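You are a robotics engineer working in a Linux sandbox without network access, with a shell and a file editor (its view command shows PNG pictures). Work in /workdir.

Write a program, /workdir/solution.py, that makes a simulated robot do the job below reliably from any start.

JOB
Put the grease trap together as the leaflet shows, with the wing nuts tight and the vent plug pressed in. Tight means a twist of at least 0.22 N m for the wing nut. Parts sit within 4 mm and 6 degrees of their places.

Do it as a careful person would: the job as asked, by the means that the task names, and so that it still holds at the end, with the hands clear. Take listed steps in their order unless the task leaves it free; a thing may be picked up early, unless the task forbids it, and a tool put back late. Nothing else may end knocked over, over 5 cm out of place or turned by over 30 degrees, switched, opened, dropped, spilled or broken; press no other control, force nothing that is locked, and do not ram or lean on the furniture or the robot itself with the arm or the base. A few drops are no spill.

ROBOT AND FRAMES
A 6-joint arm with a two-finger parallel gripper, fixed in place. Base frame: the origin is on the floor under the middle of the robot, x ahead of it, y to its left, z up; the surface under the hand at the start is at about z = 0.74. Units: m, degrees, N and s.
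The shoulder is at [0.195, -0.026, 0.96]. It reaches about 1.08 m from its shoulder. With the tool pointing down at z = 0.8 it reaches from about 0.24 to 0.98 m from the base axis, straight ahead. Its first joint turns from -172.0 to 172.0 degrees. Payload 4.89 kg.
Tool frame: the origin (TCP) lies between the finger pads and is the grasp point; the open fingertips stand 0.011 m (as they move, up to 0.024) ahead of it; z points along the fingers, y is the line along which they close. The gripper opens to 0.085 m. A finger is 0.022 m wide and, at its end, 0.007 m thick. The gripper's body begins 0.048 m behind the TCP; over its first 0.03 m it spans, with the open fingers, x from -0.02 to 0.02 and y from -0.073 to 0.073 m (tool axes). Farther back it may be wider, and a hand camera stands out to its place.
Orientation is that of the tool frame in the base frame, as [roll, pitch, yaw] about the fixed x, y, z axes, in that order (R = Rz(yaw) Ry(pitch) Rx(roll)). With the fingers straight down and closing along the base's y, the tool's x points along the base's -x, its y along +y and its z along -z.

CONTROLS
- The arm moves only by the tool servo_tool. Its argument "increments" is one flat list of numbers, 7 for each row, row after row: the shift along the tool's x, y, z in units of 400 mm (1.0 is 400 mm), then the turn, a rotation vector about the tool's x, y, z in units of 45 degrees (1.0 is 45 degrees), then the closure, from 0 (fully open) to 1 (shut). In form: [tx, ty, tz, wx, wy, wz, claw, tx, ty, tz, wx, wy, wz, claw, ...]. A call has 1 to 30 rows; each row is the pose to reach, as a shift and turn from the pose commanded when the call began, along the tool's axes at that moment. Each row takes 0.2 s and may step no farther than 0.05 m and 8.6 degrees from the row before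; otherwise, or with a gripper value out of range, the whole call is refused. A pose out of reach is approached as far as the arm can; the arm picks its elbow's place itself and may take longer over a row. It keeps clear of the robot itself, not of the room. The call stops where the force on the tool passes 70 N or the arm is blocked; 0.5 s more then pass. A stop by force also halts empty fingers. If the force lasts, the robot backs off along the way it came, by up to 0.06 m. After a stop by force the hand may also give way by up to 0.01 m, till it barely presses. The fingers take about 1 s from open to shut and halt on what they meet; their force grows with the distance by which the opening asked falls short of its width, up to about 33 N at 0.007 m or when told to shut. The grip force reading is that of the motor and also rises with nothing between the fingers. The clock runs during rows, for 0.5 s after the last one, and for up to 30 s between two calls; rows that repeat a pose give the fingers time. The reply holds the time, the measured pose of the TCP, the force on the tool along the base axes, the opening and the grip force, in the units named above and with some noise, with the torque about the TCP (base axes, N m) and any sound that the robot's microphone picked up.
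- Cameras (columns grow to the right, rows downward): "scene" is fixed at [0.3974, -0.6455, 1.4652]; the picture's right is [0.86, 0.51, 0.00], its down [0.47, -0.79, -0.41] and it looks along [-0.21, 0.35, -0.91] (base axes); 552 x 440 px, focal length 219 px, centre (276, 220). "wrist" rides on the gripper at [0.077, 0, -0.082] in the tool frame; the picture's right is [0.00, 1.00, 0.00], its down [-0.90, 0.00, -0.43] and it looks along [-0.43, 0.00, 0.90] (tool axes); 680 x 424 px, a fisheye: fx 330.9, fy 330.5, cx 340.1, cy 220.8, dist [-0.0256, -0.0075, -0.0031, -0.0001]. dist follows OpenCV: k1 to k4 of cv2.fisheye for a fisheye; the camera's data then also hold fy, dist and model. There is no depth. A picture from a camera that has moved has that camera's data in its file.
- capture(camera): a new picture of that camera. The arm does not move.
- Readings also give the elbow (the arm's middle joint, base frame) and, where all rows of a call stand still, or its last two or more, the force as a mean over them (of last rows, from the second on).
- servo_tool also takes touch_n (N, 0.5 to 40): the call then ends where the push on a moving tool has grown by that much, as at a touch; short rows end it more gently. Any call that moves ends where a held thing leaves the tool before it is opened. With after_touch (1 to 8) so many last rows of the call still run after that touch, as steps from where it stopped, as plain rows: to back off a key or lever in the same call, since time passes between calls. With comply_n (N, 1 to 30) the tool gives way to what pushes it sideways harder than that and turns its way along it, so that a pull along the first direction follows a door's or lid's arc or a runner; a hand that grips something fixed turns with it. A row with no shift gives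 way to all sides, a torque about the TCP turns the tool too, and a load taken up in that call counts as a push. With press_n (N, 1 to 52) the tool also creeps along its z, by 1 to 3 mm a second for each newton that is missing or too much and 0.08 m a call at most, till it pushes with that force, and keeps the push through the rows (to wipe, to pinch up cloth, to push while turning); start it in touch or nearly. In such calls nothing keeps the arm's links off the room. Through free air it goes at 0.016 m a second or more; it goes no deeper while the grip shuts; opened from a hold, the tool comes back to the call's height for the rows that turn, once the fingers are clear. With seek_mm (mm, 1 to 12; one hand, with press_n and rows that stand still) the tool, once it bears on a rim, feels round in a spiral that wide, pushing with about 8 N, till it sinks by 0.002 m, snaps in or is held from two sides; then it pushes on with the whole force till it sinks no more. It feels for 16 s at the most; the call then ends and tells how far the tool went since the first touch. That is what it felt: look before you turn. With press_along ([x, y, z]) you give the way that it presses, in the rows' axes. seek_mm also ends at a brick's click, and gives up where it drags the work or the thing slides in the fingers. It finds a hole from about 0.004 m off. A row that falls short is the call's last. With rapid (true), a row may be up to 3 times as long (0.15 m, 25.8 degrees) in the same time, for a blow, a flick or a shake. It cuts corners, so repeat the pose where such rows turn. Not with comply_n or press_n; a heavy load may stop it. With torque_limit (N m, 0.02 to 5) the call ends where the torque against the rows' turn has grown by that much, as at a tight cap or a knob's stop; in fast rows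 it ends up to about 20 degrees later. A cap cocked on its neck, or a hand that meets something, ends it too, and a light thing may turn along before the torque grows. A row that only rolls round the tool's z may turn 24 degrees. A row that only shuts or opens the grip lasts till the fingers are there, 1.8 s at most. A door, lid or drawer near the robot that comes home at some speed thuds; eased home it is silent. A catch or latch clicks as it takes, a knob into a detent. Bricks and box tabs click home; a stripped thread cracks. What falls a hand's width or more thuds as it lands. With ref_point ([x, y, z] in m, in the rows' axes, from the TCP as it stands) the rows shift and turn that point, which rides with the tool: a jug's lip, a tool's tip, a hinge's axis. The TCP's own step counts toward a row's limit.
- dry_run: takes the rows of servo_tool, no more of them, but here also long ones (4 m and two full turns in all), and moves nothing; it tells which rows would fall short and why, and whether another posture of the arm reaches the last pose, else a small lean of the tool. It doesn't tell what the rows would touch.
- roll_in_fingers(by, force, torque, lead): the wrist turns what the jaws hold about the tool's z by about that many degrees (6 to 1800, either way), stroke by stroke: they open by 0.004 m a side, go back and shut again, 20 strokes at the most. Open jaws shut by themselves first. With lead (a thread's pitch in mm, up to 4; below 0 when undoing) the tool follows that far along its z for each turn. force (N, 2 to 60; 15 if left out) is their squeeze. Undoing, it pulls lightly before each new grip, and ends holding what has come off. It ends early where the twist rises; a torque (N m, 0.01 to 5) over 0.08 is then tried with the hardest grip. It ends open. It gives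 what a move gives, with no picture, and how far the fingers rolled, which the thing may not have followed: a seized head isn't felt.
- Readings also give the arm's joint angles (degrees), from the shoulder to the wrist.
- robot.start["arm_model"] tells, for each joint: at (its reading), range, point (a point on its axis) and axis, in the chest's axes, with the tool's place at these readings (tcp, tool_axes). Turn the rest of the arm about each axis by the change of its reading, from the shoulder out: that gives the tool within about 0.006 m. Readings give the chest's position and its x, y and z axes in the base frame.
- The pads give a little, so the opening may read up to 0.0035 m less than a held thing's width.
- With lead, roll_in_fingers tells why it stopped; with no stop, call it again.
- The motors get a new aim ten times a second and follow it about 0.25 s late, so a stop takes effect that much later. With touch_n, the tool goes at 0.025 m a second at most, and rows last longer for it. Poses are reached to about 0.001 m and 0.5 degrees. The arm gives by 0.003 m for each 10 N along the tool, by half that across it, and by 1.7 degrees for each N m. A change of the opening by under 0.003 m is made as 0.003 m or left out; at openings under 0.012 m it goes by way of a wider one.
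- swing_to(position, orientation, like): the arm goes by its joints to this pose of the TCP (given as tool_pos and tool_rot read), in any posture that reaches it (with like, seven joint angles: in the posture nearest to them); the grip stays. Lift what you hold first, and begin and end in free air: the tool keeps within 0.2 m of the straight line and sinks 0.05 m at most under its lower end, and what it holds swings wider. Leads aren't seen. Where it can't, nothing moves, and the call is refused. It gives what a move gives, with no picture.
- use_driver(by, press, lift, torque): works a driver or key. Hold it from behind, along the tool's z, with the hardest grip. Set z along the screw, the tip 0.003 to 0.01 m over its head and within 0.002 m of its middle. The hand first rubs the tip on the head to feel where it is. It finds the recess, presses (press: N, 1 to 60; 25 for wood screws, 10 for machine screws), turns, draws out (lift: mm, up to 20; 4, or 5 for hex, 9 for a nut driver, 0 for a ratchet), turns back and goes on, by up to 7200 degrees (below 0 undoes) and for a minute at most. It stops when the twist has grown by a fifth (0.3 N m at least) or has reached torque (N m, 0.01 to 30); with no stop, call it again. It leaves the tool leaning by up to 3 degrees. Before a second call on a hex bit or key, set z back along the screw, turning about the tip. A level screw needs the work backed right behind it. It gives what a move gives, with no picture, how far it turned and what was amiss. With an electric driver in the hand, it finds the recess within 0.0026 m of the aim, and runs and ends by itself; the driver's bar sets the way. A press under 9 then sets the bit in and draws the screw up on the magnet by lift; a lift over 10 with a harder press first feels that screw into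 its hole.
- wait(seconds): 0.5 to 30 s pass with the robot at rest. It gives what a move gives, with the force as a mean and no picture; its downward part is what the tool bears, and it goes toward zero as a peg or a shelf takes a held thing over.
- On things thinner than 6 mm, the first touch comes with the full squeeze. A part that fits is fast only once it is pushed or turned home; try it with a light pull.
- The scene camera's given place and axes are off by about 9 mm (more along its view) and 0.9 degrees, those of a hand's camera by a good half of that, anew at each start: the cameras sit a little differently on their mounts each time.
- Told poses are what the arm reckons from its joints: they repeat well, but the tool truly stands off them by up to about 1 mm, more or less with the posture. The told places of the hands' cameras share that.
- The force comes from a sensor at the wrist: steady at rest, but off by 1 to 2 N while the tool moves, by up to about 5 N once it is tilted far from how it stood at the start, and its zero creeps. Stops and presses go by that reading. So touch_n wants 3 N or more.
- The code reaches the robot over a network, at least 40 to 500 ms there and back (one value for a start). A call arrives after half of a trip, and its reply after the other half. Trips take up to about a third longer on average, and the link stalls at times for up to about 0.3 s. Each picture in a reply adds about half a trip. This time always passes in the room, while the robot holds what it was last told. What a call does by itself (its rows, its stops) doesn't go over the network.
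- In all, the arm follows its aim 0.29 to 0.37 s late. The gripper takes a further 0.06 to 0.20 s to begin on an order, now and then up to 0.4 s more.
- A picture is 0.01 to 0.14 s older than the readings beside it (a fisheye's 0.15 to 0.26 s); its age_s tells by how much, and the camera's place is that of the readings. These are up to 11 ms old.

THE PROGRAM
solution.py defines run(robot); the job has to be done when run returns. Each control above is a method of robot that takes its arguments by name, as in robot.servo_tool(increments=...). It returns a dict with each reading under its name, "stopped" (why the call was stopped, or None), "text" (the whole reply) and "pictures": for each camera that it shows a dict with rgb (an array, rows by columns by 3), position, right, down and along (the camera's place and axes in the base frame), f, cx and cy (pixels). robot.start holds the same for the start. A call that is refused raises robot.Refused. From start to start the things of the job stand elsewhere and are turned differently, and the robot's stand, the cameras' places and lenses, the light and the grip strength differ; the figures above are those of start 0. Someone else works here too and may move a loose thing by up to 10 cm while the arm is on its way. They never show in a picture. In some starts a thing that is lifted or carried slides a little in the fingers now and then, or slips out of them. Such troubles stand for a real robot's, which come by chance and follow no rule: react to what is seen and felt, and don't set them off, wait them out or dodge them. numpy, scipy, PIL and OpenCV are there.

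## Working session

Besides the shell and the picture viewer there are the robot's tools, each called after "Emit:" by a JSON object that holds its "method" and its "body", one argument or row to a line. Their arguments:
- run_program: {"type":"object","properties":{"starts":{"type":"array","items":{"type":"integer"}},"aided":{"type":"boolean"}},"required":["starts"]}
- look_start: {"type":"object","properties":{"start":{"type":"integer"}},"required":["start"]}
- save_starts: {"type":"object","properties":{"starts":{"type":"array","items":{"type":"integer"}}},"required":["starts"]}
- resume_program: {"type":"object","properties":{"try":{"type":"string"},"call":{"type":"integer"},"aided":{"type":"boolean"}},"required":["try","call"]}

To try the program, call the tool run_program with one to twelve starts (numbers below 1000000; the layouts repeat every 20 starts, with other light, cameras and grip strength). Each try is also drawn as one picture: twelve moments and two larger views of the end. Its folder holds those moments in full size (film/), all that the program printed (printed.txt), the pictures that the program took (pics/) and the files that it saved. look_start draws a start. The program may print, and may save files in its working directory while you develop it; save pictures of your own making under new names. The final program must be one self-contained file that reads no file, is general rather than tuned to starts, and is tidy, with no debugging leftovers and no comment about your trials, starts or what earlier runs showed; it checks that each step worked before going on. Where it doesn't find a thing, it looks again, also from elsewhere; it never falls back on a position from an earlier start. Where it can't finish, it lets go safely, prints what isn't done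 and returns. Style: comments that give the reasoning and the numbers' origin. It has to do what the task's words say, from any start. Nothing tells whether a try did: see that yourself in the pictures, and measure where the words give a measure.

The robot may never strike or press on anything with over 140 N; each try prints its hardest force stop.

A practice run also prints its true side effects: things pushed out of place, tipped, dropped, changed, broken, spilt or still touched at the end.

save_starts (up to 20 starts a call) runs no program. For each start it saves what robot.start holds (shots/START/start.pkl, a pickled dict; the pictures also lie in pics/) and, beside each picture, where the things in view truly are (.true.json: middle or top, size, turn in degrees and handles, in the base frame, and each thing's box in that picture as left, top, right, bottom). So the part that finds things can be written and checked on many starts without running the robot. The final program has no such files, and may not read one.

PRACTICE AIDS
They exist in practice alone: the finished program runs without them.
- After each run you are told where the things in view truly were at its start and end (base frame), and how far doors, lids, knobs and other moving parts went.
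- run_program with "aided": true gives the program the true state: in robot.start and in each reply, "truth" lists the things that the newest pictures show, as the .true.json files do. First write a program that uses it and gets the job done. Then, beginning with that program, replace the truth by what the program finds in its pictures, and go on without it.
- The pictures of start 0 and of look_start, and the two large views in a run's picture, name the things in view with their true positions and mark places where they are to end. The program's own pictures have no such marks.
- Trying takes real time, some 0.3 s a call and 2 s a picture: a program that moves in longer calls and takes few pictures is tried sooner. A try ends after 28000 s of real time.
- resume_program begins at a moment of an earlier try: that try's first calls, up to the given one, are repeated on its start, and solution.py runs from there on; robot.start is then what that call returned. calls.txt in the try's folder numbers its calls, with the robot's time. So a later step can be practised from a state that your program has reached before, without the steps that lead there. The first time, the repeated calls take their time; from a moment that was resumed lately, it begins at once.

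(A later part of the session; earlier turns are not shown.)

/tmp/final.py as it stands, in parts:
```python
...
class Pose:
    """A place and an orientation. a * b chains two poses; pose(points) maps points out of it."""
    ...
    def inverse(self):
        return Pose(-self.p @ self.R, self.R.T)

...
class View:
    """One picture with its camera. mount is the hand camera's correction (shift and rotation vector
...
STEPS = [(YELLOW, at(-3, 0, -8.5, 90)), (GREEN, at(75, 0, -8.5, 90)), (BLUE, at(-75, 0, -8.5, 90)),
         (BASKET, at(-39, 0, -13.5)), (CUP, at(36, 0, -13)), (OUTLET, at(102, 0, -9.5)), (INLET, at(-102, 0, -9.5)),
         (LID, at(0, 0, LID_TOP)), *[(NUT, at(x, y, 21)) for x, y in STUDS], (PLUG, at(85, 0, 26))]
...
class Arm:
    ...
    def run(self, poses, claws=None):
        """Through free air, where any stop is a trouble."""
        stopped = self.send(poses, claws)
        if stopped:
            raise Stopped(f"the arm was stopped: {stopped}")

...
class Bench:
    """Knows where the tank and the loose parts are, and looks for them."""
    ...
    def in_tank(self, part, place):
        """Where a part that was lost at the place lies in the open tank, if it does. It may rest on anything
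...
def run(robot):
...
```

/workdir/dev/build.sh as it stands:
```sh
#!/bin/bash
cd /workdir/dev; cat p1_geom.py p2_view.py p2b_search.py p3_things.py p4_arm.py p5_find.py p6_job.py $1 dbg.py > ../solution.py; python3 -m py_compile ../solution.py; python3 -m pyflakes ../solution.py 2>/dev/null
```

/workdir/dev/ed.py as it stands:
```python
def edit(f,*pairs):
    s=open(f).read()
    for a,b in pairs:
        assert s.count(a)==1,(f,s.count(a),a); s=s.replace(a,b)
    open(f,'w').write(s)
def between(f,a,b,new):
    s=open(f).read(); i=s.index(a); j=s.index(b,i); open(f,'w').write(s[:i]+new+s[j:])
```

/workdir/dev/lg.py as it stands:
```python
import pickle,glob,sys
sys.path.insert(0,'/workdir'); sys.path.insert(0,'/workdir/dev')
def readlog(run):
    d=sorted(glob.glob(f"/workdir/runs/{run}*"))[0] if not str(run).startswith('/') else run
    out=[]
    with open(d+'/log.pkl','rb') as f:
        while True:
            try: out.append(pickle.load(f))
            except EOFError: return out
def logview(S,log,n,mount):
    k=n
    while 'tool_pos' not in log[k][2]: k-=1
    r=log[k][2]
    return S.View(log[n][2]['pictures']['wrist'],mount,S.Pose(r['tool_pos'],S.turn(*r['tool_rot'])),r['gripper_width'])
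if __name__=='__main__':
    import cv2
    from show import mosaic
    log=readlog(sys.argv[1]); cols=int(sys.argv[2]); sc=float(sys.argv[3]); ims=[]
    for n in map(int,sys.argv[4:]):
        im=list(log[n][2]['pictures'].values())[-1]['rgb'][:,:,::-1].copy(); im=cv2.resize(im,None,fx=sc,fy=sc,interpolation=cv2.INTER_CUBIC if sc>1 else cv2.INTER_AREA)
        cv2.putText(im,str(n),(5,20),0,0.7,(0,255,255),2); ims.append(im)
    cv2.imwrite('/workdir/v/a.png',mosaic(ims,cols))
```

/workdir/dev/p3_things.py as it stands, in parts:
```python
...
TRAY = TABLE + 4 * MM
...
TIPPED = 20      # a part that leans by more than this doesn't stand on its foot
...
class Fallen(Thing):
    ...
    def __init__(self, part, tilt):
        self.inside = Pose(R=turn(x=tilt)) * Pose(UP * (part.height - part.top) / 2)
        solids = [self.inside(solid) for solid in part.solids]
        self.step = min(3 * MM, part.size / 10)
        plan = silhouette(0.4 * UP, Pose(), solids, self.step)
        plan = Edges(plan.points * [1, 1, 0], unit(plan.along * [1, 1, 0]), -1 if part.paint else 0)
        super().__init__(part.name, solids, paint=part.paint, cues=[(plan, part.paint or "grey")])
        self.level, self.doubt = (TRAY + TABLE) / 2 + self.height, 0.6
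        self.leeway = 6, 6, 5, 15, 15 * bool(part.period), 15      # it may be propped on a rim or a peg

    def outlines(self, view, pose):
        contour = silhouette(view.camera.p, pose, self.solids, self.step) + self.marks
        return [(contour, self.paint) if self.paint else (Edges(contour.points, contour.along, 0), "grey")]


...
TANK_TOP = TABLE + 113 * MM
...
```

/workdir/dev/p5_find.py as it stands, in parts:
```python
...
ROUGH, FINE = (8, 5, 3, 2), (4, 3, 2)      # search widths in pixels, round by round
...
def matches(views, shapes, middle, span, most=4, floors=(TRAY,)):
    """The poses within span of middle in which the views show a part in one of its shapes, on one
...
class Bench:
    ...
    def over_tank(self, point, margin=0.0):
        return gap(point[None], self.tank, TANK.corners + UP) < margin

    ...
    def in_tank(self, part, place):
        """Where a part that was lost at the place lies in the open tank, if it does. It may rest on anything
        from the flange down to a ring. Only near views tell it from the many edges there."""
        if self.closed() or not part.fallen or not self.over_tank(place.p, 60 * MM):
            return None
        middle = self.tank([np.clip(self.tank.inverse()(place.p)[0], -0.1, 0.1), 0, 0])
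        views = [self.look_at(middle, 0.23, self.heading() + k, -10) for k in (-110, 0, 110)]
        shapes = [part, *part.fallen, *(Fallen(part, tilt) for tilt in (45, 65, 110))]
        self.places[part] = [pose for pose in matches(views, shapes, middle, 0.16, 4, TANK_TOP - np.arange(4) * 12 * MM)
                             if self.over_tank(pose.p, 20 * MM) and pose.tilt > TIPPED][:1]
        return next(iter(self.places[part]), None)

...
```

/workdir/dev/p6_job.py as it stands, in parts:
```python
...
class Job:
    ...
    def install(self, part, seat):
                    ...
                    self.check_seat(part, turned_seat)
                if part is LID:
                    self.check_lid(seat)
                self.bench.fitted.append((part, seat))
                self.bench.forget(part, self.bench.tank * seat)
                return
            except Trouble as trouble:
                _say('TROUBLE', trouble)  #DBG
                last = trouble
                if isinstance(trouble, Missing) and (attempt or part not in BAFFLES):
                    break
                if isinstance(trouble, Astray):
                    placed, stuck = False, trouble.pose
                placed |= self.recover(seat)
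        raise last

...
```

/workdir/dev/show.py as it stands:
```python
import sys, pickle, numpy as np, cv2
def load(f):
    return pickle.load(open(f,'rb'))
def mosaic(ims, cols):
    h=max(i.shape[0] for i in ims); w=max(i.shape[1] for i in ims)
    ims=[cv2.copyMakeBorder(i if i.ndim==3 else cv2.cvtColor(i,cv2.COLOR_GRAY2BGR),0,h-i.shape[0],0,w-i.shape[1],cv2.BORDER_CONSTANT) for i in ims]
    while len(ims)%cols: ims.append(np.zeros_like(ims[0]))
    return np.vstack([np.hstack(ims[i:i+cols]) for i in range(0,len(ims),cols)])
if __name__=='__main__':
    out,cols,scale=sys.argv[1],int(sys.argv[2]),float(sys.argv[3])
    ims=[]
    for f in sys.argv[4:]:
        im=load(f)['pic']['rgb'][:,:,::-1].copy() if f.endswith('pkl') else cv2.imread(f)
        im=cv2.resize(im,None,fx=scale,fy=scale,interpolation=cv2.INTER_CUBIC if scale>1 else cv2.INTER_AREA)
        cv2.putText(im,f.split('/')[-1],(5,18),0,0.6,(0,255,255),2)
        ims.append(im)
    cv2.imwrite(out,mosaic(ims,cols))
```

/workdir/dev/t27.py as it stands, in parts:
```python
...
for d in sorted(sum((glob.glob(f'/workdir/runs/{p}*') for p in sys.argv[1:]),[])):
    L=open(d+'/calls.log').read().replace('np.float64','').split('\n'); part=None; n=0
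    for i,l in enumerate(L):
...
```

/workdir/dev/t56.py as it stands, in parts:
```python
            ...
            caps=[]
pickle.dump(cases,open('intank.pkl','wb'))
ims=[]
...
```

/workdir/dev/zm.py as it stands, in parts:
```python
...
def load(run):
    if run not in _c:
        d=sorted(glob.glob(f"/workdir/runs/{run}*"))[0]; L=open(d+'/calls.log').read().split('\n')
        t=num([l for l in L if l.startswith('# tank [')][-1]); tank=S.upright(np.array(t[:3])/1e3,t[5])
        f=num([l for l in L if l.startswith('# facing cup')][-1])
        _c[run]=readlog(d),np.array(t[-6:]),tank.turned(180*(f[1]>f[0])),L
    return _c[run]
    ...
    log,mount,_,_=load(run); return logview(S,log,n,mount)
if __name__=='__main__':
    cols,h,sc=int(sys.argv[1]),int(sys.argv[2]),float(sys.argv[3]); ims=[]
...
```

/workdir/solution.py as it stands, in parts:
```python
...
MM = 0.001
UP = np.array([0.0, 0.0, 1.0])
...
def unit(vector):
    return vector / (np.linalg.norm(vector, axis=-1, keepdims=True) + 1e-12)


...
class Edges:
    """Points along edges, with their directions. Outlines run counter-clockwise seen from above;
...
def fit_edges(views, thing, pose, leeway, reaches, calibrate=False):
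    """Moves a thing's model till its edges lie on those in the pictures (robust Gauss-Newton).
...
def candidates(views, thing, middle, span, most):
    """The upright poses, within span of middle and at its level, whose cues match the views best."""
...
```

```bash
cd /workdir/dev; cat zm.py | head -40; cat > t57.py <<'E'
from zm import *
import pickle,sys,time
cases=pickle.load(open('intank.pkl','rb'))
P={p.name:p for p,_ in STEPS}
def one(c):
    run,name,caps,centre,tilt,pics,mount,(tp,tR)=c
    part=P[name]; tank=Pose(tp,tR)
    views=[View(p,mount,Pose(m,o)) for p,m,o in pics]
    b=Bench(None); b.tank=tank
    it=iter(views); b.look_at=lambda *a: next(it)
    k=[p for p,_ in STEPS].index(part); b.fitted=STEPS[:k]
    t=time.time()
    pose=b.in_tank(part,Pose(centre))
    if pose is None: return '%s %s tilt %d at %s: none  %.0fs'%(run[-3:],name,tilt,(tank.inverse()(centre)*1e3).round(),time.time()-t)
    return '%s %s tilt %d at %s: err %s tilt %.0f  %.0fs'%(run[-3:],name,tilt,(tank.inverse()(centre)*1e3).round(),((pose([0,0,(part.top-part.height)/2])-centre)*1e3).round(),pose.tilt,time.time()-t)
if __name__=='__main__':
    from multiprocessing import Pool
    sel=[c for c in cases if 'basket' not in c[1]]
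    with Pool(2) as p:
        for r in p.imap(one,sel): print(r,flush=True)
E
./build.sh; time python3 t57.py
```

```text
# zm.py cols half scale RUN:n:x,y,z ...  zoomed crops around a world point
import sys,re; sys.path.insert(0,'/workdir')
import numpy as np, cv2
from lg import *
import solution as S
from show import mosaic
num=lambda s:[float(x) for x in re.findall(r'-?\d+\.?\d*(?:e-?\d+)?',s)]
_c={}
def load(run):
    if run not in _c:
        d=sorted(glob.glob(f"/workdir/runs/{run}*"))[0]; L=open(d+'/calls.log').read().split('\n')
        t=num([l for l in L if l.startswith('# tank [')][-1]); tank=S.upright(np.array(t[:3])/1e3,t[5])
        f=num([l for l in L if l.startswith('# facing cup')][-1])
        _c[run]=readlog(d),np.array(t[-6:]),tank.turned(180*(f[1]>f[0])),L
    return _c[run]
def view(run,n):
    log,mount,_,_=load(run); return logview(S,log,n,mount)
if __name__=='__main__':
    cols,h,sc=int(sys.argv[1]),int(sys.argv[2]),float(sys.argv[3]); ims=[]
    for a in sys.argv[4:]:
        run,ns,p=a.split(':')
        for n in ns.split(','):
            v=view(run,int(n)); u=v.project(np.array([num(p)])/1e3)[0].round().astype(int)
            im=cv2.copyMakeBorder(v.picture['rgb'][:,:,::-1].copy(),400,400,400,400,0)[u[1]+400-h:u[1]+400+h,u[0]+400-h:u[0]+400+h]
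            im=cv2.resize(im,None,fx=sc,fy=sc,interpolation=cv2.INTER_CUBIC); cv2.putText(im,run[-3:]+' '+n,(5,15),0,0.5,(0,255,255),1); ims.append(im)
    cv2.imwrite('/workdir/v/a.png',mosaic(ims,cols))Traceback (most recent call last):
  File "/workdir/dev/t57.py", line 4, in <module>
    P={p.name:p for p,_ in STEPS}
                           ^^^^^
NameError: name 'STEPS' is not defined

real	0m0.630s
user	0m0.676s
sys	0m0.094s
```

```bash
cd /workdir/dev; sed -i 's/^import pickle,sys,time/import pickle,sys,time\nfrom solution import *\nS._say=lambda *a:None; S._truth=lambda *a:None/' t57.py; time python3 t57.py; grep -n "DBG" p*.py | cut -c1-150
```

```text
120 skimming cup tilt 125 at [92. -3.  9.]: none  15s
120 outlet pipe tilt 5 at [106.  39. -20.]: err [ 81. 148.   8.] tilt 85  11s
120 inlet pipe tilt 55 at [-99.  22.   5.]: err [ 0.  1. -2.] tilt 50  10s
248 skimming cup tilt 0 at [42. 21. -1.]: none  14s
248 inlet pipe tilt 90 at [-337.    3.  -96.]: none  0s
249 skimming cup tilt 52 at [-46. -21.   4.]: err [ 1. -0. -0.] tilt 52  13s
250 skimming cup tilt 83 at [40. 26. -7.]: err [-1. -1. -1.] tilt 83  13s
250 outlet pipe tilt 35 at [100.  42.   3.]: none  11s
251 skimming cup tilt 57 at [ 39. -11. -15.]: err [0. 1. 1.] tilt 58  15s
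251 outlet pipe tilt 76 at [ 83. -42.   8.]: none  10s
251 inlet pipe tilt 25 at [-103.  -36.   -9.]: none  11s
252 skimming cup tilt 51 at [-40. -24.   0.]: err [ 0. -0.  1.] tilt 50  16s
p5_find.py:30:    _say('facing', mark.name, round(a, 2), round(b, 2))  #DBG
p5_find.py:50:    _say('matches', shapes[0].name, [(_ps(f.pose * s.inside), round(f.support, 2), f.count) for f, s in fits if f.support > 0.4])  #DBG
p5_find.py:68:    _say('mouth', round(roughness(pose), 1), round(roughness(pose * Pose(-UP * BASKET.height, turn(y=180))), 1))  #DBG
p5_find.py:145:    pose = fit.pose; _say('dropped', _ps(pose), 'support %.2f' % fit.support,  'filled %.2f %.2f' % (filled(pose), filled(pose * Pose(-
p5_find.py:206:            _say('tank?', [(_ps(fit.pose), round(fit.support, 2), fit.count) for fit in fits if fit.support > 0.6])  #DBG
p5_find.py:212:                _say('tank above', fit and (_ps(fit.pose), round(fit.support, 2), fit.count))  #DBG
p5_find.py:237:            _say('tank', _ps(fit.pose), round(fit.support, 2), fit.count, list(mount.round(5)))  #DBG
p5_find.py:274:        _say('follow', overview, _ps(expected.inverse() * fit.pose), round(fit.support, 2), fit.count, other and (_ps(expected.inverse(
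p6_job.py:80:        best = cheapest(ways); _say('plan', part.name, 'cost %.1f' % best[0], 'tilt %.0f' % (180 - best[2].tilt), 'j6 %.0f' % wrist_angle
p6_job.py:111:            _c = fit_edges([near], part, pose, (0,) * 6, (2,)); _say('near', _ps(seen), _ps(pose), 0, 0, round(_c.support, 2), _c.count)
p6_job.py:175:        best = cheapest(ways); _say('aside', 'cost %.1f' % best[0], 'any' * (best is ways[-1]), _ps(pose), _ps(best[1]), _ps(Pose(R=best
p6_job.py:243:        _say('gripped', _ps(self.bias), round(self.match, 2)); _truth(self.part, arm.pose * self.held)  #DBG
p6_job.py:268:        best = cheapest(ways); _say('retrieve', len(ways), 'cost %.1f' % best[0], _ps(best[1]), 'skew %.0f' % (2 * np.degrees(np.arccos(
p6_job.py:307:        _say('stood', _ps(hand.inverse() * arm.pose), _ps(arm.pose)); _truth(self.part, spot)  #DBG
p6_job.py:345:        _say('  in hand', round(fit.support, 2), fit.count)  #DBG
p6_job.py:368:            _was = self.held  #DBG
p6_job.py:370:            _say('slide', _ps(_was.inverse() * self.held)); _truth(part, view.tool * self.held)  #DBG
p6_job.py:399:            _say('down', nudge, _ps(target.inverse() * arm.pose * self.held))  #DBG
p6_job.py:405:            _say('sought', _ps(target.inverse() * arm.pose * self.held))  #DBG
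p6_job.py:423:        _say('feel', part.name, '%.1f' % (proud * 1000))  #DBG
p6_job.py:439:            _say('lid', _ps(bench.tank.inverse() * fit.pose), round(fit.support, 2), fit.count)  #DBG
p6_job.py:477:                _say('bound', round(self.turned), bound)  #DBG
p6_job.py:499:        _say('tight %.3f idle %.3f' % (twist, idle))  #DBG
p6_job.py:550:                _say('TROUBLE', trouble)  #DBG
p6_job.py:583:    job.arm.look(); _say('END', [(t['name'], t['centre'], t['foot_top_z'], t['yaw'], t['tilt']) for t in _spy.truth or []])  #DBG
real	1m13.476s
user	2m17.902s
sys	0m0.248s
```

```bash
cd /workdir/dev; cp p3_things.py old/p3_things_031.py; cp p5_find.py old/p5_find_031.py; cp p6_job.py old/p6_job_031.py; cp p4_arm.py old/p4_arm_031.py
cat > t58.py <<'E'
from zm import *
import pickle,sys,time
from solution import *
S._say=lambda *a:None
cases=pickle.load(open('intank.pkl','rb'))
P={p.name:p for p,_ in STEPS}
class Leaning(Fallen):
    def __init__(self, part, tilt):
        super().__init__(part, tilt)
        m=part.marks
        if tilt<80:
            self.marks=Edges(self.inside(m.points), m.along@self.inside.R.T, m.sign)
        if tilt<60:
            z=self.inside.p[2]
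            self.cues=[(Edges(self.marks.points*[1,1,0]+UP*z, unit(self.marks.along*[1,1,0]), m.sign),'grey')]
            self.leeway=6,6,6,15,15,15
        self.tilt=tilt
def one(c):
    run,name,caps,centre,tilt,pics,mount,(tp,tR)=c
    part=P[name]; tank=Pose(tp,tR)
    views=[View(p,mount,Pose(m,o)) for p,m,o in pics]
    middle=tank([np.clip(tank.inverse()(centre)[0],-0.1,0.1),0,0])
    fits=[]
    for t in (0,25,45,65,90,110):
        shape=Leaning(part,t)
        for floor in TANK_TOP-np.arange(6)*12*MM:
            level=floor-TRAY+shape.level
            for seen in [views]+[[v] for v in views[:2]]*(t>50):
                for pose in candidates(seen,shape,np.r_[middle[:2],level],0.12,3):
                    fit=fit_edges(views,shape,pose,shape.leeway,FINE)
                    p=fit.pose*shape.inside
                    fits.append((round(fit.support,2),fit.count,t,round((floor-TANK_TOP)*1e3),list(((p([0,0,-part.height/2])-centre)*1e3).round()),round(p.tilt)))
    fits.sort(reverse=True)
    good=[f for f in fits if np.linalg.norm(f[4])<12][:2]; bad=[f for f in fits if np.linalg.norm(f[4])>=12][:2]
    return ('%s %s tilt %d at %s\n   good %s\n   bad %s'%(run[-3:],name,tilt,(tank.inverse()(centre)*1e3).round(),good,bad)).replace('np.float64','')
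if __name__=='__main__':
    from multiprocessing import Pool
    sel=[c for c in cases if 'basket' not in c[1] and c[3][2]>0.79]
    with Pool(2) as p:
        for r in p.imap(one,sel): print(r,flush=True)
E
time python3 t58.py
```

```text
120 skimming cup tilt 125 at [92. -3.  9.]
   good [((0.23), 474, 65, -24, [(-4.0), (-3.0), (3.0)], 62), ((0.21), 310, 90, -12, [(-3.0), (-1.0), (6.0)], 91)]
   bad [((0.3), 295, 90, -48, [(-8.0), (-5.0), (-24.0)], 90), ((0.3), 289, 110, -48, [(-4.0), (-1.0), (-15.0)], 105)]
120 outlet pipe tilt 5 at [106.  39. -20.]
   good [((0.76), 533, 0, -60, [(-2.0), (0.0), (0.0)], 1), ((0.45), 548, 0, -48, [(-4.0), (3.0), (4.0)], 1)]
   bad [((0.58), 530, 25, -60, [(9.0), (-8.0), (4.0)], 22), ((0.54), 457, 90, -12, [(56.0), (123.0), (25.0)], 90)]
120 inlet pipe tilt 55 at [-99.  22.   5.]
   good [((0.46), 386, 110, -12, [(-2.0), (2.0), (8.0)], 109), ((0.45), 565, 45, -24, [(-1.0), (4.0), (-1.0)], 51)]
   bad [((0.6), 396, 90, -24, [(-61.0), (-24.0), (-13.0)], 92), ((0.56), 396, 110, -24, [(-86.0), (3.0), (-7.0)], 108)]
248 skimming cup tilt 0 at [42. 21. -1.]
   good [((0.92), 460, 0, -48, [(-0.0), (0.0), (0.0)], 0), ((0.92), 459, 0, -24, [(-0.0), (0.0), (0.0)], 0)]
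   bad [((0.33), 480, 25, -48, [(4.0), (11.0), (-4.0)], 20), ((0.31), 484, 45, -24, [(5.0), (11.0), (6.0)], 28)]
249 skimming cup tilt 52 at [-46. -21.   4.]
   good [((0.36), 533, 65, -36, [(1.0), (2.0), (-3.0)], 60), ((0.35), 533, 65, -36, [(3.0), (1.0), (-4.0)], 60)]
   bad [((0.38), 335, 90, -12, [(-0.0), (-4.0), (14.0)], 95), ((0.31), 334, 90, -12, [(1.0), (-4.0), (12.0)], 94)]
250 skimming cup tilt 83 at [40. 26. -7.]
   good [((0.69), 342, 90, -36, [(-0.0), (-1.0), (-1.0)], 88), ((0.68), 338, 90, -24, [(-1.0), (-2.0), (-0.0)], 84)]
   bad [((0.41), 333, 110, -24, [(-3.0), (-2.0), (13.0)], 111), ((0.4), 347, 90, -48, [(-5.0), (3.0), (-11.0)], 90)]
250 outlet pipe tilt 35 at [100.  42.   3.]
   good [((0.77), 657, 45, -36, [(-0.0), (-1.0), (-0.0)], 35), ((0.71), 649, 25, -48, [(-1.0), (0.0), (-1.0)], 34)]
   bad [((0.4), 542, 0, -12, [(-30.0), (-29.0), (25.0)], 1), ((0.4), 422, 0, -24, [(-102.0), (-17.0), (14.0)], 3)]
251 skimming cup tilt 57 at [ 39. -11. -15.]
   good [((0.66), 529, 65, -48, [(0.0), (1.0), (0.0)], 57), ((0.65), 527, 65, -48, [(0.0), (1.0), (0.0)], 57)]
   bad [((0.36), 340, 90, -48, [(-32.0), (-54.0), (-7.0)], 92), ((0.35), 331, 110, -36, [(-0.0), (-0.0), (19.0)], 112)]
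251 outlet pipe tilt 76 at [ 83. -42.   8.]
   good [((0.55), 493, 90, -12, [(-0.0), (-1.0), (1.0)], 83), ((0.51), 484, 90, 0, [(-0.0), (1.0), (7.0)], 94)]
   bad [((0.5), 484, 110, -24, [(-14.0), (-19.0), (-4.0)], 104), ((0.49), 490, 90, -24, [(1.0), (-2.0), (-12.0)], 89)]
251 inlet pipe tilt 25 at [-103.  -36.   -9.]
   good [((0.59), 512, 25, -48, [(4.0), (-2.0), (-2.0)], 23), ((0.52), 390, 90, -24, [(2.0), (0.0), (2.0)], 90)]
   bad [((0.53), 392, 90, -36, [(-20.0), (73.0), (-14.0)], 93), ((0.48), 396, 90, -48, [(-12.0), (122.0), (-28.0)], 87)]
252 skimming cup tilt 51 at [-40. -24.   0.]
   good [((0.4), 502, 65, -36, [(3.0), (0.0), (-2.0)], 60), ((0.4), 493, 65, -24, [(1.0), (-0.0), (3.0)], 59)]
   bad [((0.31), 314, 110, -48, [(6.0), (1.0), (-13.0)], 115), ((0.3), 312, 110, -60, [(9.0), (2.0), (-21.0)], 115)]
real	1m10.853s
user	2m8.956s
sys	0m0.197s
```

```bash
cd /workdir/dev; python3 - <<'E'
from ed import *
edit('p3_things.py',
('''        self.leeway = 6, 6, 5, 15, 15 * bool(part.period), 15      # it may be propped on a rim or a peg
''','''        self.leeway = 6, 6, 5, 15, 15 * bool(part.period), 15      # it may be propped on a rim or a peg
        if tilt < 50 and not part.paint:      # then its mouth shows better than its flanks
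            self.marks = Edges(self.inside(part.marks.points), part.marks.along @ self.inside.R.T, part.marks.sign)
            mouth = self.marks.points * [1, 1, 0] + UP * self.inside.p[2]
            self.cues = [(Edges(mouth, unit(self.marks.along * [1, 1, 0]), self.marks.sign), "grey")]
'''))
edit('p5_find.py',
('''        from the flange down to a ring. Only near views tell it from the many edges there."""''',
'''        from the flange down to a ring's bracket. Only near views tell it from the many edges there."""'''),
('''(45, 65, 110))]
        self.places[part] = [pose for pose in matches(views, shapes, middle, 0.16, 4, TANK_TOP - np.arange(4) * 12 * MM)
                             if self.over_tank(pose.p, 20 * MM) and pose.tilt > TIPPED][:1]
''','''(25, 45, 65, 110))]
        taken = [self.tank * seat for _, seat in self.fitted]
        self.places[part] = [pose for pose in matches(views, shapes, middle, 0.16, 4, TANK_TOP - np.arange(6) * 12 * MM)
                             if self.over_tank(pose.p, 20 * MM)
                             and all(np.linalg.norm(pose.p - seat.p) > 12 * MM for seat in taken)][:1]
'''))
edit('p6_job.py',
('''                last = trouble
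''','''                last = trouble
                print(f"Trouble: {trouble}.")
'''))
E
./build.sh; time python3 t57.py
```

```text
120 skimming cup tilt 125 at [92. -3.  9.]: none  27s
120 outlet pipe tilt 5 at [106.  39. -20.]: err [-3.  1.  0.] tilt 0  21s
120 inlet pipe tilt 55 at [-99.  22.   5.]: none  20s
248 skimming cup tilt 0 at [42. 21. -1.]: err [-0.  0.  0.] tilt 0  25s
248 inlet pipe tilt 90 at [-337.    3.  -96.]: none  0s
249 skimming cup tilt 52 at [-46. -21.   4.]: err [ 1. -0. -0.] tilt 52  26s
250 skimming cup tilt 83 at [40. 26. -7.]: err [-1. -1. -1.] tilt 83  26s
250 outlet pipe tilt 35 at [100.  42.   3.]: err [-1.  1. -2.] tilt 33  20s
251 skimming cup tilt 57 at [ 39. -11. -15.]: err [0. 1. 0.] tilt 57  26s
251 outlet pipe tilt 76 at [ 83. -42.   8.]: none  19s
251 inlet pipe tilt 25 at [-103.  -36.   -9.]: err [-0.  1. -0.] tilt 25  18s
252 skimming cup tilt 51 at [-40. -24.   0.]: err [ 0. -0.  0.] tilt 50  24s
real	2m10.790s
user	4m10.778s
sys	0m0.207s
```

```bash
cd /workdir/dev; sed -i 's/if tilt < 50 and not part.paint:/if tilt < 40 and not part.paint:/' p3_things.py; sed -i 's/(25, 45, 65, 110))\]/(30, 45, 65, 110))]/' p5_find.py; ./build.sh; time python3 t57.py
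```

```text
120 skimming cup tilt 125 at [92. -3.  9.]: none  24s
120 outlet pipe tilt 5 at [106.  39. -20.]: err [-3.  1.  0.] tilt 0  18s
120 inlet pipe tilt 55 at [-99.  22.   5.]: err [ 0.  1. -2.] tilt 50  18s
248 skimming cup tilt 0 at [42. 21. -1.]: err [-0.  0.  0.] tilt 0  25s
248 inlet pipe tilt 90 at [-337.    3.  -96.]: none  0s
249 skimming cup tilt 52 at [-46. -21.   4.]: err [ 1. -0. -0.] tilt 52  25s
250 skimming cup tilt 83 at [40. 26. -7.]: err [-1. -1. -1.] tilt 83  25s
250 outlet pipe tilt 35 at [100.  42.   3.]: err [-0. -0. -0.] tilt 35  20s
251 skimming cup tilt 57 at [ 39. -11. -15.]: err [0. 1. 0.] tilt 57  26s
251 outlet pipe tilt 76 at [ 83. -42.   8.]: none  20s
251 inlet pipe tilt 25 at [-103.  -36.   -9.]: err [ 0. -0. -1.] tilt 26  19s
252 skimming cup tilt 51 at [-40. -24.   0.]: err [ 0. -0.  0.] tilt 50  26s
real	2m9.451s
user	4m7.380s
sys	0m0.147s
```

```bash
cd /workdir/dev; ./build.sh
```

```text
(no output)
```

Emit:
{"method": "run_program", "body": {
  "starts": [412,413,414,415,416,417,418,419,420,421,422,423]
}}

```text
start 412: the program ran to its end; ended at 1167 s after 408 calls; force stops 0; side effects: none; picture: runs/032_start412/film.png
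truly, at the start (base frame, m): grease trap tank middle [0.692, -0.055, 0.806], turned -170.0 degrees; blue baffle middle [0.81, -0.315, 0.791], turned 1.0 degrees; yellow baffle middle [0.69, -0.318, 0.791], turned 1.0 degrees; green baffle middle [0.75, -0.316, 0.791], turned 1.0 degrees; strainer basket middle [0.605, -0.295, 0.789], turned -89.0 degrees; skimming cup middle [0.607, -0.4, 0.776], turned -89.0 degrees; inlet pipe middle [0.798, -0.435, 0.771], turned -89.0 degrees; outlet pipe middle [0.713, -0.437, 0.786], turned -89.0 degrees; trap lid middle [0.782, 0.367, 0.771], turned 163.0 degrees; wing nut middle [0.611, 0.089, 0.751], turned 87.0 degrees; wing nut middle [0.68, 0.188, 0.754], turned -91.0 degrees; wing nut middle [0.74, 0.187, 0.754], turned -91.0 degrees; wing nut middle [0.8, 0.186, 0.754], turned -91.0 degrees; vent plug middle [0.86, 0.184, 0.758], turned -91.0 degrees
truly, at the end (base frame, m): grease trap tank middle [0.691, -0.055, 0.806], turned -170.0 degrees; trap lid middle [0.692, -0.055, 0.871], turned -170.0 degrees; wing nut middle [0.836, -0.078, 0.867], turned -150.0 degrees; wing nut middle [0.564, -0.127, 0.867], turned -152.0 degrees; wing nut middle [0.819, 0.016, 0.867], turned -143.0 degrees; wing nut middle [0.547, -0.032, 0.867], turned -150.0 degrees; vent plug middle [0.609, -0.07, 0.867], turned -81.0 degrees; grease trap parts tray middle [0.697, -0.362, 0.752], turned -89.0 degrees
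The grease trap is put together.

start 413: the program ran to its end; ended at 1124 s after 417 calls; force stops 0; side effects: none; picture: runs/032_start413/film.png
truly, at the start (base frame, m): grease trap tank middle [0.623, -0.426, 0.806], turned -48.0 degrees; blue baffle middle [0.497, -0.659, 0.791], turned -25.0 degrees; yellow baffle middle [0.388, -0.607, 0.791], turned -25.0 degrees; green baffle middle [0.442, -0.633, 0.791], turned -25.0 degrees; strainer basket middle [0.322, -0.548, 0.789], turned -115.0 degrees; skimming cup middle [0.277, -0.643, 0.776], turned -115.0 degrees; inlet pipe middle [0.431, -0.761, 0.771], turned -115.0 degrees; outlet pipe middle [0.355, -0.724, 0.786], turned -115.0 degrees; trap lid middle [0.897, -0.116, 0.771], turned -23.0 degrees; wing nut middle [0.6, -0.217, 0.751], turned 61.0 degrees; wing nut middle [0.765, -0.22, 0.754], turned -130.0 degrees; wing nut middle [0.811, -0.259, 0.754], turned -130.0 degrees; wing nut middle [0.856, -0.298, 0.754], turned -130.0 degrees; vent plug middle [0.902, -0.336, 0.758], turned -130.0 degrees; grease trap parts tray middle [0.373, -0.65, 0.752], turned -115.0 degrees
truly, at the end (base frame, m): grease trap tank middle [0.623, -0.426, 0.806], turned -48.0 degrees; trap lid middle [0.624, -0.428, 0.871], turned -48.0 degrees; wing nut middle [0.566, -0.292, 0.867], turned -175.0 degrees; wing nut middle [0.68, -0.561, 0.867], turned -178.0 degrees; wing nut middle [0.495, -0.356, 0.867], turned -175.0 degrees; wing nut middle [0.751, -0.497, 0.867], turned -169.0 degrees; vent plug middle [0.681, -0.49, 0.867], turned -149.0 degrees; grease trap leaflet middle [0.875, -0.607, 0.873], turned -136.0 degrees; grease trap parts tray middle [0.376, -0.651, 0.752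], turned -116.0 degrees; grease trap parts tray middle [0.862, -0.198, 0.748], turned -130.0 degrees
Trouble: the green baffle has slid in the fingers.
The grease trap is put together.

start 414: the program ran to its end; ended at 1127 s after 422 calls; force stops 0; side effects: none; picture: runs/032_start414/film.png
truly, at the start (base frame, m): grease trap tank middle [0.556, -0.512, 0.806], turned -68.0 degrees; blue baffle middle [0.447, -0.776, 0.791], turned -41.0 degrees; yellow baffle middle [0.356, -0.698, 0.791], turned -41.0 degrees; green baffle middle [0.401, -0.737, 0.791], turned -41.0 degrees; strainer basket middle [0.307, -0.624, 0.789], turned -131.0 degrees; skimming cup middle [0.239, -0.703, 0.776], turned -131.0 degrees; inlet pipe middle [0.357, -0.857, 0.771], turned -131.0 degrees; outlet pipe middle [0.293, -0.802, 0.786], turned -131.0 degrees; trap lid middle [0.915, -0.23, 0.771], turned -134.0 degrees; wing nut middle [0.484, -0.219, 0.751], turned 45.0 degrees; wing nut middle [0.704, -0.308, 0.754], turned -135.0 degrees; wing nut middle [0.746, -0.35, 0.754], turned -135.0 degrees; wing nut middle [0.788, -0.393, 0.754], turned -135.0 degrees; vent plug middle [0.831, -0.435, 0.758], turned -135.0 degrees; grease trap parts tray middle [0.33, -0.735, 0.752], turned -131.0 degrees
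truly, at the end (base frame, m): grease trap tank middle [0.557, -0.512, 0.806], turned -68.0 degrees; trap lid middle [0.557, -0.513, 0.871], turned -68.0 degrees; wing nut middle [0.55, -0.366, 0.867], turned -15.0 degrees; wing nut middle [0.564, -0.658, 0.867], turned 162.0 degrees; wing nut middle [0.653, -0.622, 0.867], turned 164.0 degrees; wing nut middle [0.461, -0.402, 0.867], turned 173.0 degrees; vent plug middle [0.589, -0.592, 0.867], turned -159.0 degrees; grease trap leaflet middle [0.833, -0.659, 0.873], turned -135.0 degrees; grease trap parts tray middle [0.33, -0.736, 0.752], turned -131.0 degrees
The grease trap is put together.

start 415: the program ran to its end; ended at 1216 s after 419 calls; force stops 0; side effects: none; picture: runs/032_start415/film.png
truly, at the start (base frame, m): grease trap tank middle [0.543, 0.062, 0.806], turned 5.0 degrees; blue baffle middle [0.689, -0.251, 0.791], turned 2.0 degrees; yellow baffle middle [0.569, -0.255, 0.791], turned 2.0 degrees; green baffle middle [0.629, -0.253, 0.791], turned 2.0 degrees; strainer basket middle [0.484, -0.232, 0.789], turned -88.0 degrees; skimming cup middle [0.487, -0.337, 0.776], turned -88.0 degrees; inlet pipe middle [0.678, -0.371, 0.771], turned -88.0 degrees; outlet pipe middle [0.593, -0.374, 0.786], turned -88.0 degrees; trap lid middle [0.674, 0.472, 0.771], turned -170.0 degrees; wing nut middle [0.503, 0.179, 0.751], turned -14.0 degrees; wing nut middle [0.554, 0.29, 0.754], turned -85.0 degrees; wing nut middle [0.614, 0.295, 0.754], turned -85.0 degrees; wing nut middle [0.674, 0.3, 0.754], turned -85.0 degrees; vent plug middle [0.734, 0.305, 0.758], turned -85.0 degrees; grease trap leaflet middle [0.894, -0.049, 0.873], turned -97.0 degrees
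truly, at the end (base frame, m): grease trap tank middle [0.542, 0.063, 0.806], turned 5.0 degrees; trap lid middle [0.543, 0.064, 0.871], turned 5.0 degrees; wing nut middle [0.401, 0.099, 0.867], turned 61.0 degrees; wing nut middle [0.676, 0.122, 0.867], turned -125.0 degrees; wing nut middle [0.409, 0.004, 0.867], turned -150.0 degrees; wing nut middle [0.684, 0.026, 0.867], turned -153.0 degrees; vent plug middle [0.628, 0.071, 0.868], turned -96.0 degrees; grease trap leaflet middle [0.894, -0.049, 0.873], turned -97.0 degrees; grease trap parts tray middle [0.607, 0.375, 0.748], turned -85.0 degrees
The grease trap is put together.

start 416: the program ran to its end; ended at 1114 s after 420 calls; force stops 0; side effects: none; picture: runs/032_start416/film.png
truly, at the start (base frame, m): grease trap tank middle [0.473, -0.542, 0.806], turned -138.0 degrees; blue baffle middle [0.391, -0.849, 0.791], turned -46.0 degrees; yellow baffle middle [0.308, -0.763, 0.791], turned -46.0 degrees; green baffle middle [0.349, -0.806, 0.791], turned -46.0 degrees; strainer basket middle [0.267, -0.684, 0.789], turned -136.0 degrees; skimming cup middle [0.191, -0.757, 0.776], turned -136.0 degrees; inlet pipe middle [0.294, -0.922, 0.771], turned -136.0 degrees; outlet pipe middle [0.235, -0.861, 0.786], turned -136.0 degrees; trap lid middle [0.859, -0.346, 0.771], turned -68.0 degrees; wing nut middle [0.436, -0.311, 0.751], turned 78.0 degrees; wing nut middle [0.633, -0.378, 0.754], turned -135.0 degrees; wing nut middle [0.675, -0.421, 0.754], turned -135.0 degrees; wing nut middle [0.718, -0.463, 0.754], turned -135.0 degrees; vent plug middle [0.76, -0.506, 0.758], turned -135.0 degrees
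truly, at the end (base frame, m): grease trap tank middle [0.474, -0.544, 0.806], turned -137.0 degrees; trap lid middle [0.476, -0.544, 0.871], turned -138.0 degrees; wing nut middle [0.405, -0.672, 0.867], turned 153.0 degrees; wing nut middle [0.609, -0.486, 0.867], turned 5.0 degrees; wing nut middle [0.34, -0.602, 0.867], turned -28.0 degrees; wing nut middle [0.544, -0.415, 0.867], turned -175.0 degrees; vent plug middle [0.414, -0.601, 0.867], turned 133.0 degrees; grease trap parts tray middle [0.279, -0.798, 0.752], turned -136.0 degrees; grease trap leaflet middle [0.751, -0.739, 0.873], turned -137.0 degrees
The grease trap is put together.

start 417: the program ran to its end; ended at 1082 s after 406 calls; force stops 0; side effects: none; picture: runs/032_start417/film.png
truly, at the start (base frame, m): grease trap tank middle [0.464, 0.538, 0.806], turned 65.0 degrees; blue baffle middle [0.79, 0.428, 0.791], turned 40.0 degrees; yellow baffle middle [0.697, 0.352, 0.791], turned 40.0 degrees; green baffle middle [0.743, 0.39, 0.791], turned 40.0 degrees; strainer basket middle [0.616, 0.316, 0.789], turned -50.0 degrees; skimming cup middle [0.683, 0.236, 0.776], turned -50.0 degrees; inlet pipe middle [0.855, 0.326, 0.771], turned -50.0 degrees; outlet pipe middle [0.789, 0.272, 0.786], turned -50.0 degrees; trap lid middle [0.202, 0.853, 0.771], turned 68.0 degrees; wing nut middle [0.191, 0.601, 0.751], turned 65.0 degrees; wing nut middle [0.308, 0.704, 0.754], turned -45.0 degrees; wing nut middle [0.35, 0.746, 0.754], turned -45.0 degrees; wing nut middle [0.392, 0.788, 0.754], turned -45.0 degrees; vent plug middle [0.435, 0.831, 0.758], turned -45.0 degrees; grease trap parts tray middle [0.73, 0.32, 0.752], turned -50.0 degrees
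truly, at the end (base frame, m): grease trap tank middle [0.463, 0.538, 0.806], turned 65.0 degrees; trap lid middle [0.464, 0.538, 0.871], turned 65.0 degrees; wing nut middle [0.448, 0.393, 0.867], turned 91.0 degrees; wing nut middle [0.479, 0.683, 0.867], turned -93.0 degrees; wing nut middle [0.566, 0.642, 0.867], turned -89.0 degrees; wing nut middle [0.361, 0.434, 0.867], turned 89.0 degrees; vent plug middle [0.5, 0.615, 0.867], turned -38.0 degrees; grease trap leaflet middle [0.675, 0.845, 0.873], turned -45.0 degrees; grease trap parts tray middle [0.293, 0.802, 0.748], turned -45.0 degrees
The grease trap is put together.

start 418: the program ran to its end; ended at 1174 s after 409 calls; force stops 0; side effects: none; picture: runs/032_start418/film.png
truly, at the start (base frame, m): grease trap tank middle [0.642, -0.249, 0.806], turned -177.0 degrees; blue baffle middle [0.752, -0.477, 0.791], turned -3.0 degrees; yellow baffle middle [0.632, -0.471, 0.791], turned -3.0 degrees; green baffle middle [0.692, -0.474, 0.791], turned -3.0 degrees; strainer basket middle [0.549, -0.443, 0.789], turned -93.0 degrees; skimming cup middle [0.544, -0.547, 0.776], turned -93.0 degrees; inlet pipe middle [0.732, -0.596, 0.771], turned -93.0 degrees; outlet pipe middle [0.647, -0.592, 0.786], turned -93.0 degrees; trap lid middle [0.71, 0.182, 0.771], turned -26.0 degrees; wing nut middle [0.463, -0.048, 0.751], turned 164.0 degrees; wing nut middle [0.615, -0.02, 0.754], turned -90.0 degrees; wing nut middle [0.675, -0.02, 0.754], turned -90.0 degrees; wing nut middle [0.735, -0.02, 0.754], turned -90.0 degrees; vent plug middle [0.795, -0.019, 0.758], turned -90.0 degrees; grease trap parts tray middle [0.675, 0.06, 0.748], turned -90.0 degrees
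truly, at the end (base frame, m): grease trap tank middle [0.642, -0.249, 0.806], turned -177.0 degrees; trap lid middle [0.641, -0.25, 0.871], turned -177.0 degrees; wing nut middle [0.507, -0.304, 0.867], turned 175.0 degrees; wing nut middle [0.783, -0.29, 0.867], turned 25.0 degrees; wing nut middle [0.778, -0.194, 0.867], turned 28.0 degrees; wing nut middle [0.502, -0.208, 0.867], turned 1.0 degrees; vent plug middle [0.556, -0.254, 0.867], turned -73.0 degrees; grease trap parts tray middle [0.635, -0.517, 0.752], turned -93.0 degrees; grease trap parts tray middle [0.675, 0.06, 0.748], turned -90.0 degrees; grease trap leaflet middle [0.954, -0.314, 0.873], turned -93.0 degrees
The grease trap is put together.

start 419: the program ran to its end; ended at 1276 s after 447 calls; force stops 0; side effects: none; picture: runs/032_start419/film.png
truly, at the start (base frame, m): grease trap tank middle [0.723, 0.061, 0.806], turned 174.0 degrees; blue baffle middle [0.811, -0.249, 0.791], turned -4.0 degrees; yellow baffle middle [0.691, -0.241, 0.791], turned -4.0 degrees; green baffle middle [0.751, -0.245, 0.791], turned -4.0 degrees; strainer basket middle [0.608, -0.211, 0.789], turned -94.0 degrees; skimming cup middle [0.601, -0.315, 0.776], turned -94.0 degrees; inlet pipe middle [0.788, -0.368, 0.771], turned -94.0 degrees; outlet pipe middle [0.703, -0.362, 0.786], turned -94.0 degrees; trap lid middle [0.691, 0.412, 0.771], turned 161.0 degrees; wing nut middle [0.496, 0.093, 0.751], turned 8.0 degrees; wing nut middle [0.625, 0.239, 0.754], turned -92.0 degrees; wing nut middle [0.685, 0.237, 0.754], turned -92.0 degrees; wing nut middle [0.745, 0.235, 0.754], turned -92.0 degrees; vent plug middle [0.805, 0.233, 0.758], turned -92.0 degrees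; grease trap parts tray middle [0.693, -0.286, 0.752], turned -94.0 degrees
truly, at the end (base frame, m): grease trap tank middle [0.723, 0.061, 0.806], turned 174.0 degrees; trap lid middle [0.724, 0.061, 0.871], turned 174.0 degrees; wing nut middle [0.591, 0.122, 0.867], turned 40.0 degrees; wing nut middle [0.856, -0.001, 0.867], turned 48.0 degrees; wing nut middle [0.865, 0.095, 0.867], turned 51.0 degrees; wing nut middle [0.581, 0.027, 0.867], turned 47.0 degrees; vent plug middle [0.64, 0.07, 0.867], turned -112.0 degrees; grease trap parts tray middle [0.688, 0.317, 0.748], turned -92.0 degrees; grease trap leaflet middle [0.995, -0.015, 0.873], turned -90.0 degrees
Trouble: the arm was stopped: stopped in row 7: the held thing left the tool; the commanded pose is now the measured one.
The grease trap is put together.

start 420: the program ran to its end; ended at 1163 s after 431 calls; force stops 0; side effects: none; picture: runs/032_start420/film.png
truly, at the start (base frame, m): grease trap tank middle [0.356, -0.631, 0.806], turned -137.0 degrees; blue baffle middle [0.22, -0.901, 0.791], turned -51.0 degrees; yellow baffle middle [0.144, -0.808, 0.791], turned -51.0 degrees; green baffle middle [0.182, -0.854, 0.791], turned -51.0 degrees; strainer basket middle [0.109, -0.726, 0.789], turned -141.0 degrees; skimming cup middle [0.028, -0.793, 0.776], turned -141.0 degrees; inlet pipe middle [0.118, -0.965, 0.771], turned -141.0 degrees; outlet pipe middle [0.064, -0.9, 0.786], turned -141.0 degrees; trap lid middle [0.696, -0.358, 0.771], turned 12.0 degrees; wing nut middle [0.352, -0.459, 0.751], turned 45.0 degrees; wing nut middle [0.487, -0.44, 0.754], turned -133.0 degrees; wing nut middle [0.531, -0.481, 0.754], turned -133.0 degrees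; wing nut middle [0.574, -0.522, 0.754], turned -133.0 degrees; vent plug middle [0.618, -0.563, 0.758], turned -133.0 degrees; grease trap parts tray middle [0.112, -0.84, 0.752], turned -141.0 degrees
truly, at the end (base frame, m): grease trap tank middle [0.357, -0.632, 0.806], turned -137.0 degrees; trap lid middle [0.357, -0.634, 0.871], turned -137.0 degrees; wing nut middle [0.288, -0.761, 0.867], turned -26.0 degrees; wing nut middle [0.49, -0.573, 0.867], turned -27.0 degrees; wing nut middle [0.223, -0.691, 0.867], turned -27.0 degrees; wing nut middle [0.425, -0.503, 0.867], turned -24.0 degrees; vent plug middle [0.294, -0.692, 0.867], turned 149.0 degrees; grease trap parts tray middle [0.114, -0.842, 0.752], turned -141.0 degrees; grease trap leaflet middle [0.634, -0.806, 0.873], turned -136.0 degrees
The grease trap is put together.

start 421: the program ran to its end; ended at 1237 s after 442 calls; force stops 0; side effects: none; picture: runs/032_start421/film.png
truly, at the start (base frame, m): grease trap tank middle [0.389, -0.623, 0.806], turned 133.0 degrees; blue baffle middle [0.23, -0.854, 0.791], turned -38.0 degrees; yellow baffle middle [0.135, -0.781, 0.791], turned -38.0 degrees; green baffle middle [0.182, -0.818, 0.791], turned -38.0 degrees; strainer basket middle [0.083, -0.709, 0.789], turned -128.0 degrees; skimming cup middle [0.019, -0.792, 0.776], turned -128.0 degrees; inlet pipe middle [0.144, -0.94, 0.771], turned -128.0 degrees; outlet pipe middle [0.077, -0.888, 0.786], turned -128.0 degrees; trap lid middle [0.683, -0.343, 0.771], turned 164.0 degrees; wing nut middle [0.36, -0.448, 0.751], turned -37.0 degrees; wing nut middle [0.461, -0.419, 0.754], turned -136.0 degrees; wing nut middle [0.503, -0.462, 0.754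], turned -136.0 degrees; wing nut middle [0.544, -0.506, 0.754], turned -136.0 degrees; vent plug middle [0.586, -0.549, 0.758], turned -137.0 degrees; grease trap parts tray middle [0.561, -0.407, 0.748], turned -136.0 degrees
truly, at the end (base frame, m): grease trap tank middle [0.389, -0.623, 0.806], turned 133.0 degrees; trap lid middle [0.389, -0.621, 0.871], turned 133.0 degrees; wing nut middle [0.449, -0.756, 0.867], turned -27.0 degrees; wing nut middle [0.33, -0.49, 0.867], turned -31.0 degrees; wing nut middle [0.519, -0.691, 0.867], turned -24.0 degrees; wing nut middle [0.26, -0.555, 0.867], turned -28.0 degrees; vent plug middle [0.331, -0.559, 0.867], turned -124.0 degrees; grease trap parts tray middle [0.561, -0.408, 0.748], turned -136.0 degrees; grease trap leaflet middle [0.607, -0.808, 0.873], turned -136.0 degrees; grease trap parts tray middle [0.111, -0.82, 0.752], turned -128.0 degrees
The grease trap is put together.

start 422: the program ran to its end; ended at 1536 s after 532 calls; force stops 0; side effects: none; picture: runs/032_start422/film.png
truly, at the start (base frame, m): grease trap tank middle [0.528, 0.494, 0.806], turned 51.0 degrees; blue baffle middle [0.842, 0.399, 0.791], turned 47.0 degrees; yellow baffle middle [0.76, 0.311, 0.791], turned 47.0 degrees; green baffle middle [0.801, 0.355, 0.791], turned 47.0 degrees; strainer basket middle [0.684, 0.266, 0.789], turned -43.0 degrees; skimming cup middle [0.761, 0.194, 0.776], turned -43.0 degrees; inlet pipe middle [0.919, 0.307, 0.771], turned -43.0 degrees; outlet pipe middle [0.862, 0.244, 0.786], turned -43.0 degrees; trap lid middle [0.316, 0.838, 0.771], turned -156.0 degrees; wing nut middle [0.359, 0.507, 0.751], turned 83.0 degrees; wing nut middle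 [0.368, 0.621, 0.754], turned -45.0 degrees; wing nut middle [0.411, 0.663, 0.754], turned -45.0 degrees; wing nut middle [0.453, 0.706, 0.754], turned -45.0 degrees; vent plug middle [0.495, 0.748, 0.758], turned -45.0 degrees; grease trap parts tray middle [0.354, 0.72, 0.748], turned -45.0 degrees
truly, at the end (base frame, m): grease trap tank middle [0.528, 0.494, 0.806], turned 51.0 degrees; trap lid middle [0.527, 0.494, 0.871], turned 51.0 degrees; wing nut middle [0.403, 0.418, 0.867], turned -107.0 degrees; wing nut middle [0.478, 0.357, 0.867], turned -103.0 degrees; wing nut middle [0.578, 0.632, 0.867], turned -76.0 degrees; wing nut middle [0.652, 0.571, 0.867], turned -110.0 degrees; vent plug middle [0.58, 0.56, 0.867], turned 151.0 degrees; grease trap leaflet middle [0.847, 0.661, 0.873], turned -43.0 degrees; grease trap parts tray middle [0.354, 0.72, 0.748], turned -45.0 degrees; grease trap parts tray middle [0.797, 0.284, 0.752], turned -43.0 degrees
Trouble: the fingers met something on the way down to the wing nut.
The grease trap is put together.

start 423: the program ran to its end; ended at 1203 s after 409 calls; force stops 0; side effects: none; picture: runs/032_start423/film.png
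truly, at the start (base frame, m): grease trap tank middle [0.696, 0.004, 0.806], turned -87.0 degrees; blue baffle middle [0.84, -0.265, 0.791], turned 0.0 degrees; yellow baffle middle [0.72, -0.265, 0.791], turned 0.0 degrees; green baffle middle [0.78, -0.265, 0.791], turned 0.0 degrees; strainer basket middle [0.635, -0.24, 0.789], turned -90.0 degrees; skimming cup middle [0.635, -0.345, 0.776], turned -90.0 degrees; inlet pipe middle [0.825, -0.385, 0.771], turned -90.0 degrees; outlet pipe middle [0.74, -0.385, 0.786], turned -90.0 degrees; trap lid middle [0.593, 0.388, 0.77], turned 171.0 degrees; wing nut middle [0.581, 0.252, 0.754], turned -90.0 degrees; wing nut middle [0.641, 0.252, 0.754], turned -90.0 degrees; wing nut middle [0.701, 0.253, 0.754], turned -90.0 degrees; vent plug middle [0.821, 0.253, 0.758], turned -90.0 degrees; grease trap parts tray middle [0.725, -0.31, 0.752], turned -90.0 degrees
truly, at the end (base frame, m): grease trap tank middle [0.696, 0.004, 0.806], turned -87.0 degrees; trap lid middle [0.696, 0.005, 0.871], turned -87.0 degrees; wing nut middle [0.654, -0.136, 0.867], turned -152.0 degrees; wing nut middle [0.738, 0.144, 0.867], turned 53.0 degrees; wing nut middle [0.642, 0.14, 0.867], turned 61.0 degrees; wing nut middle [0.75, -0.132, 0.867], turned 24.0 degrees; vent plug middle [0.7, -0.08, 0.867], turned 168.0 degrees; grease trap parts tray middle [0.725, -0.31, 0.752], turned -90.0 degrees; grease trap leaflet middle [1.017, -0.046, 0.873], turned -93.0 degrees
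The grease trap is put together.
```

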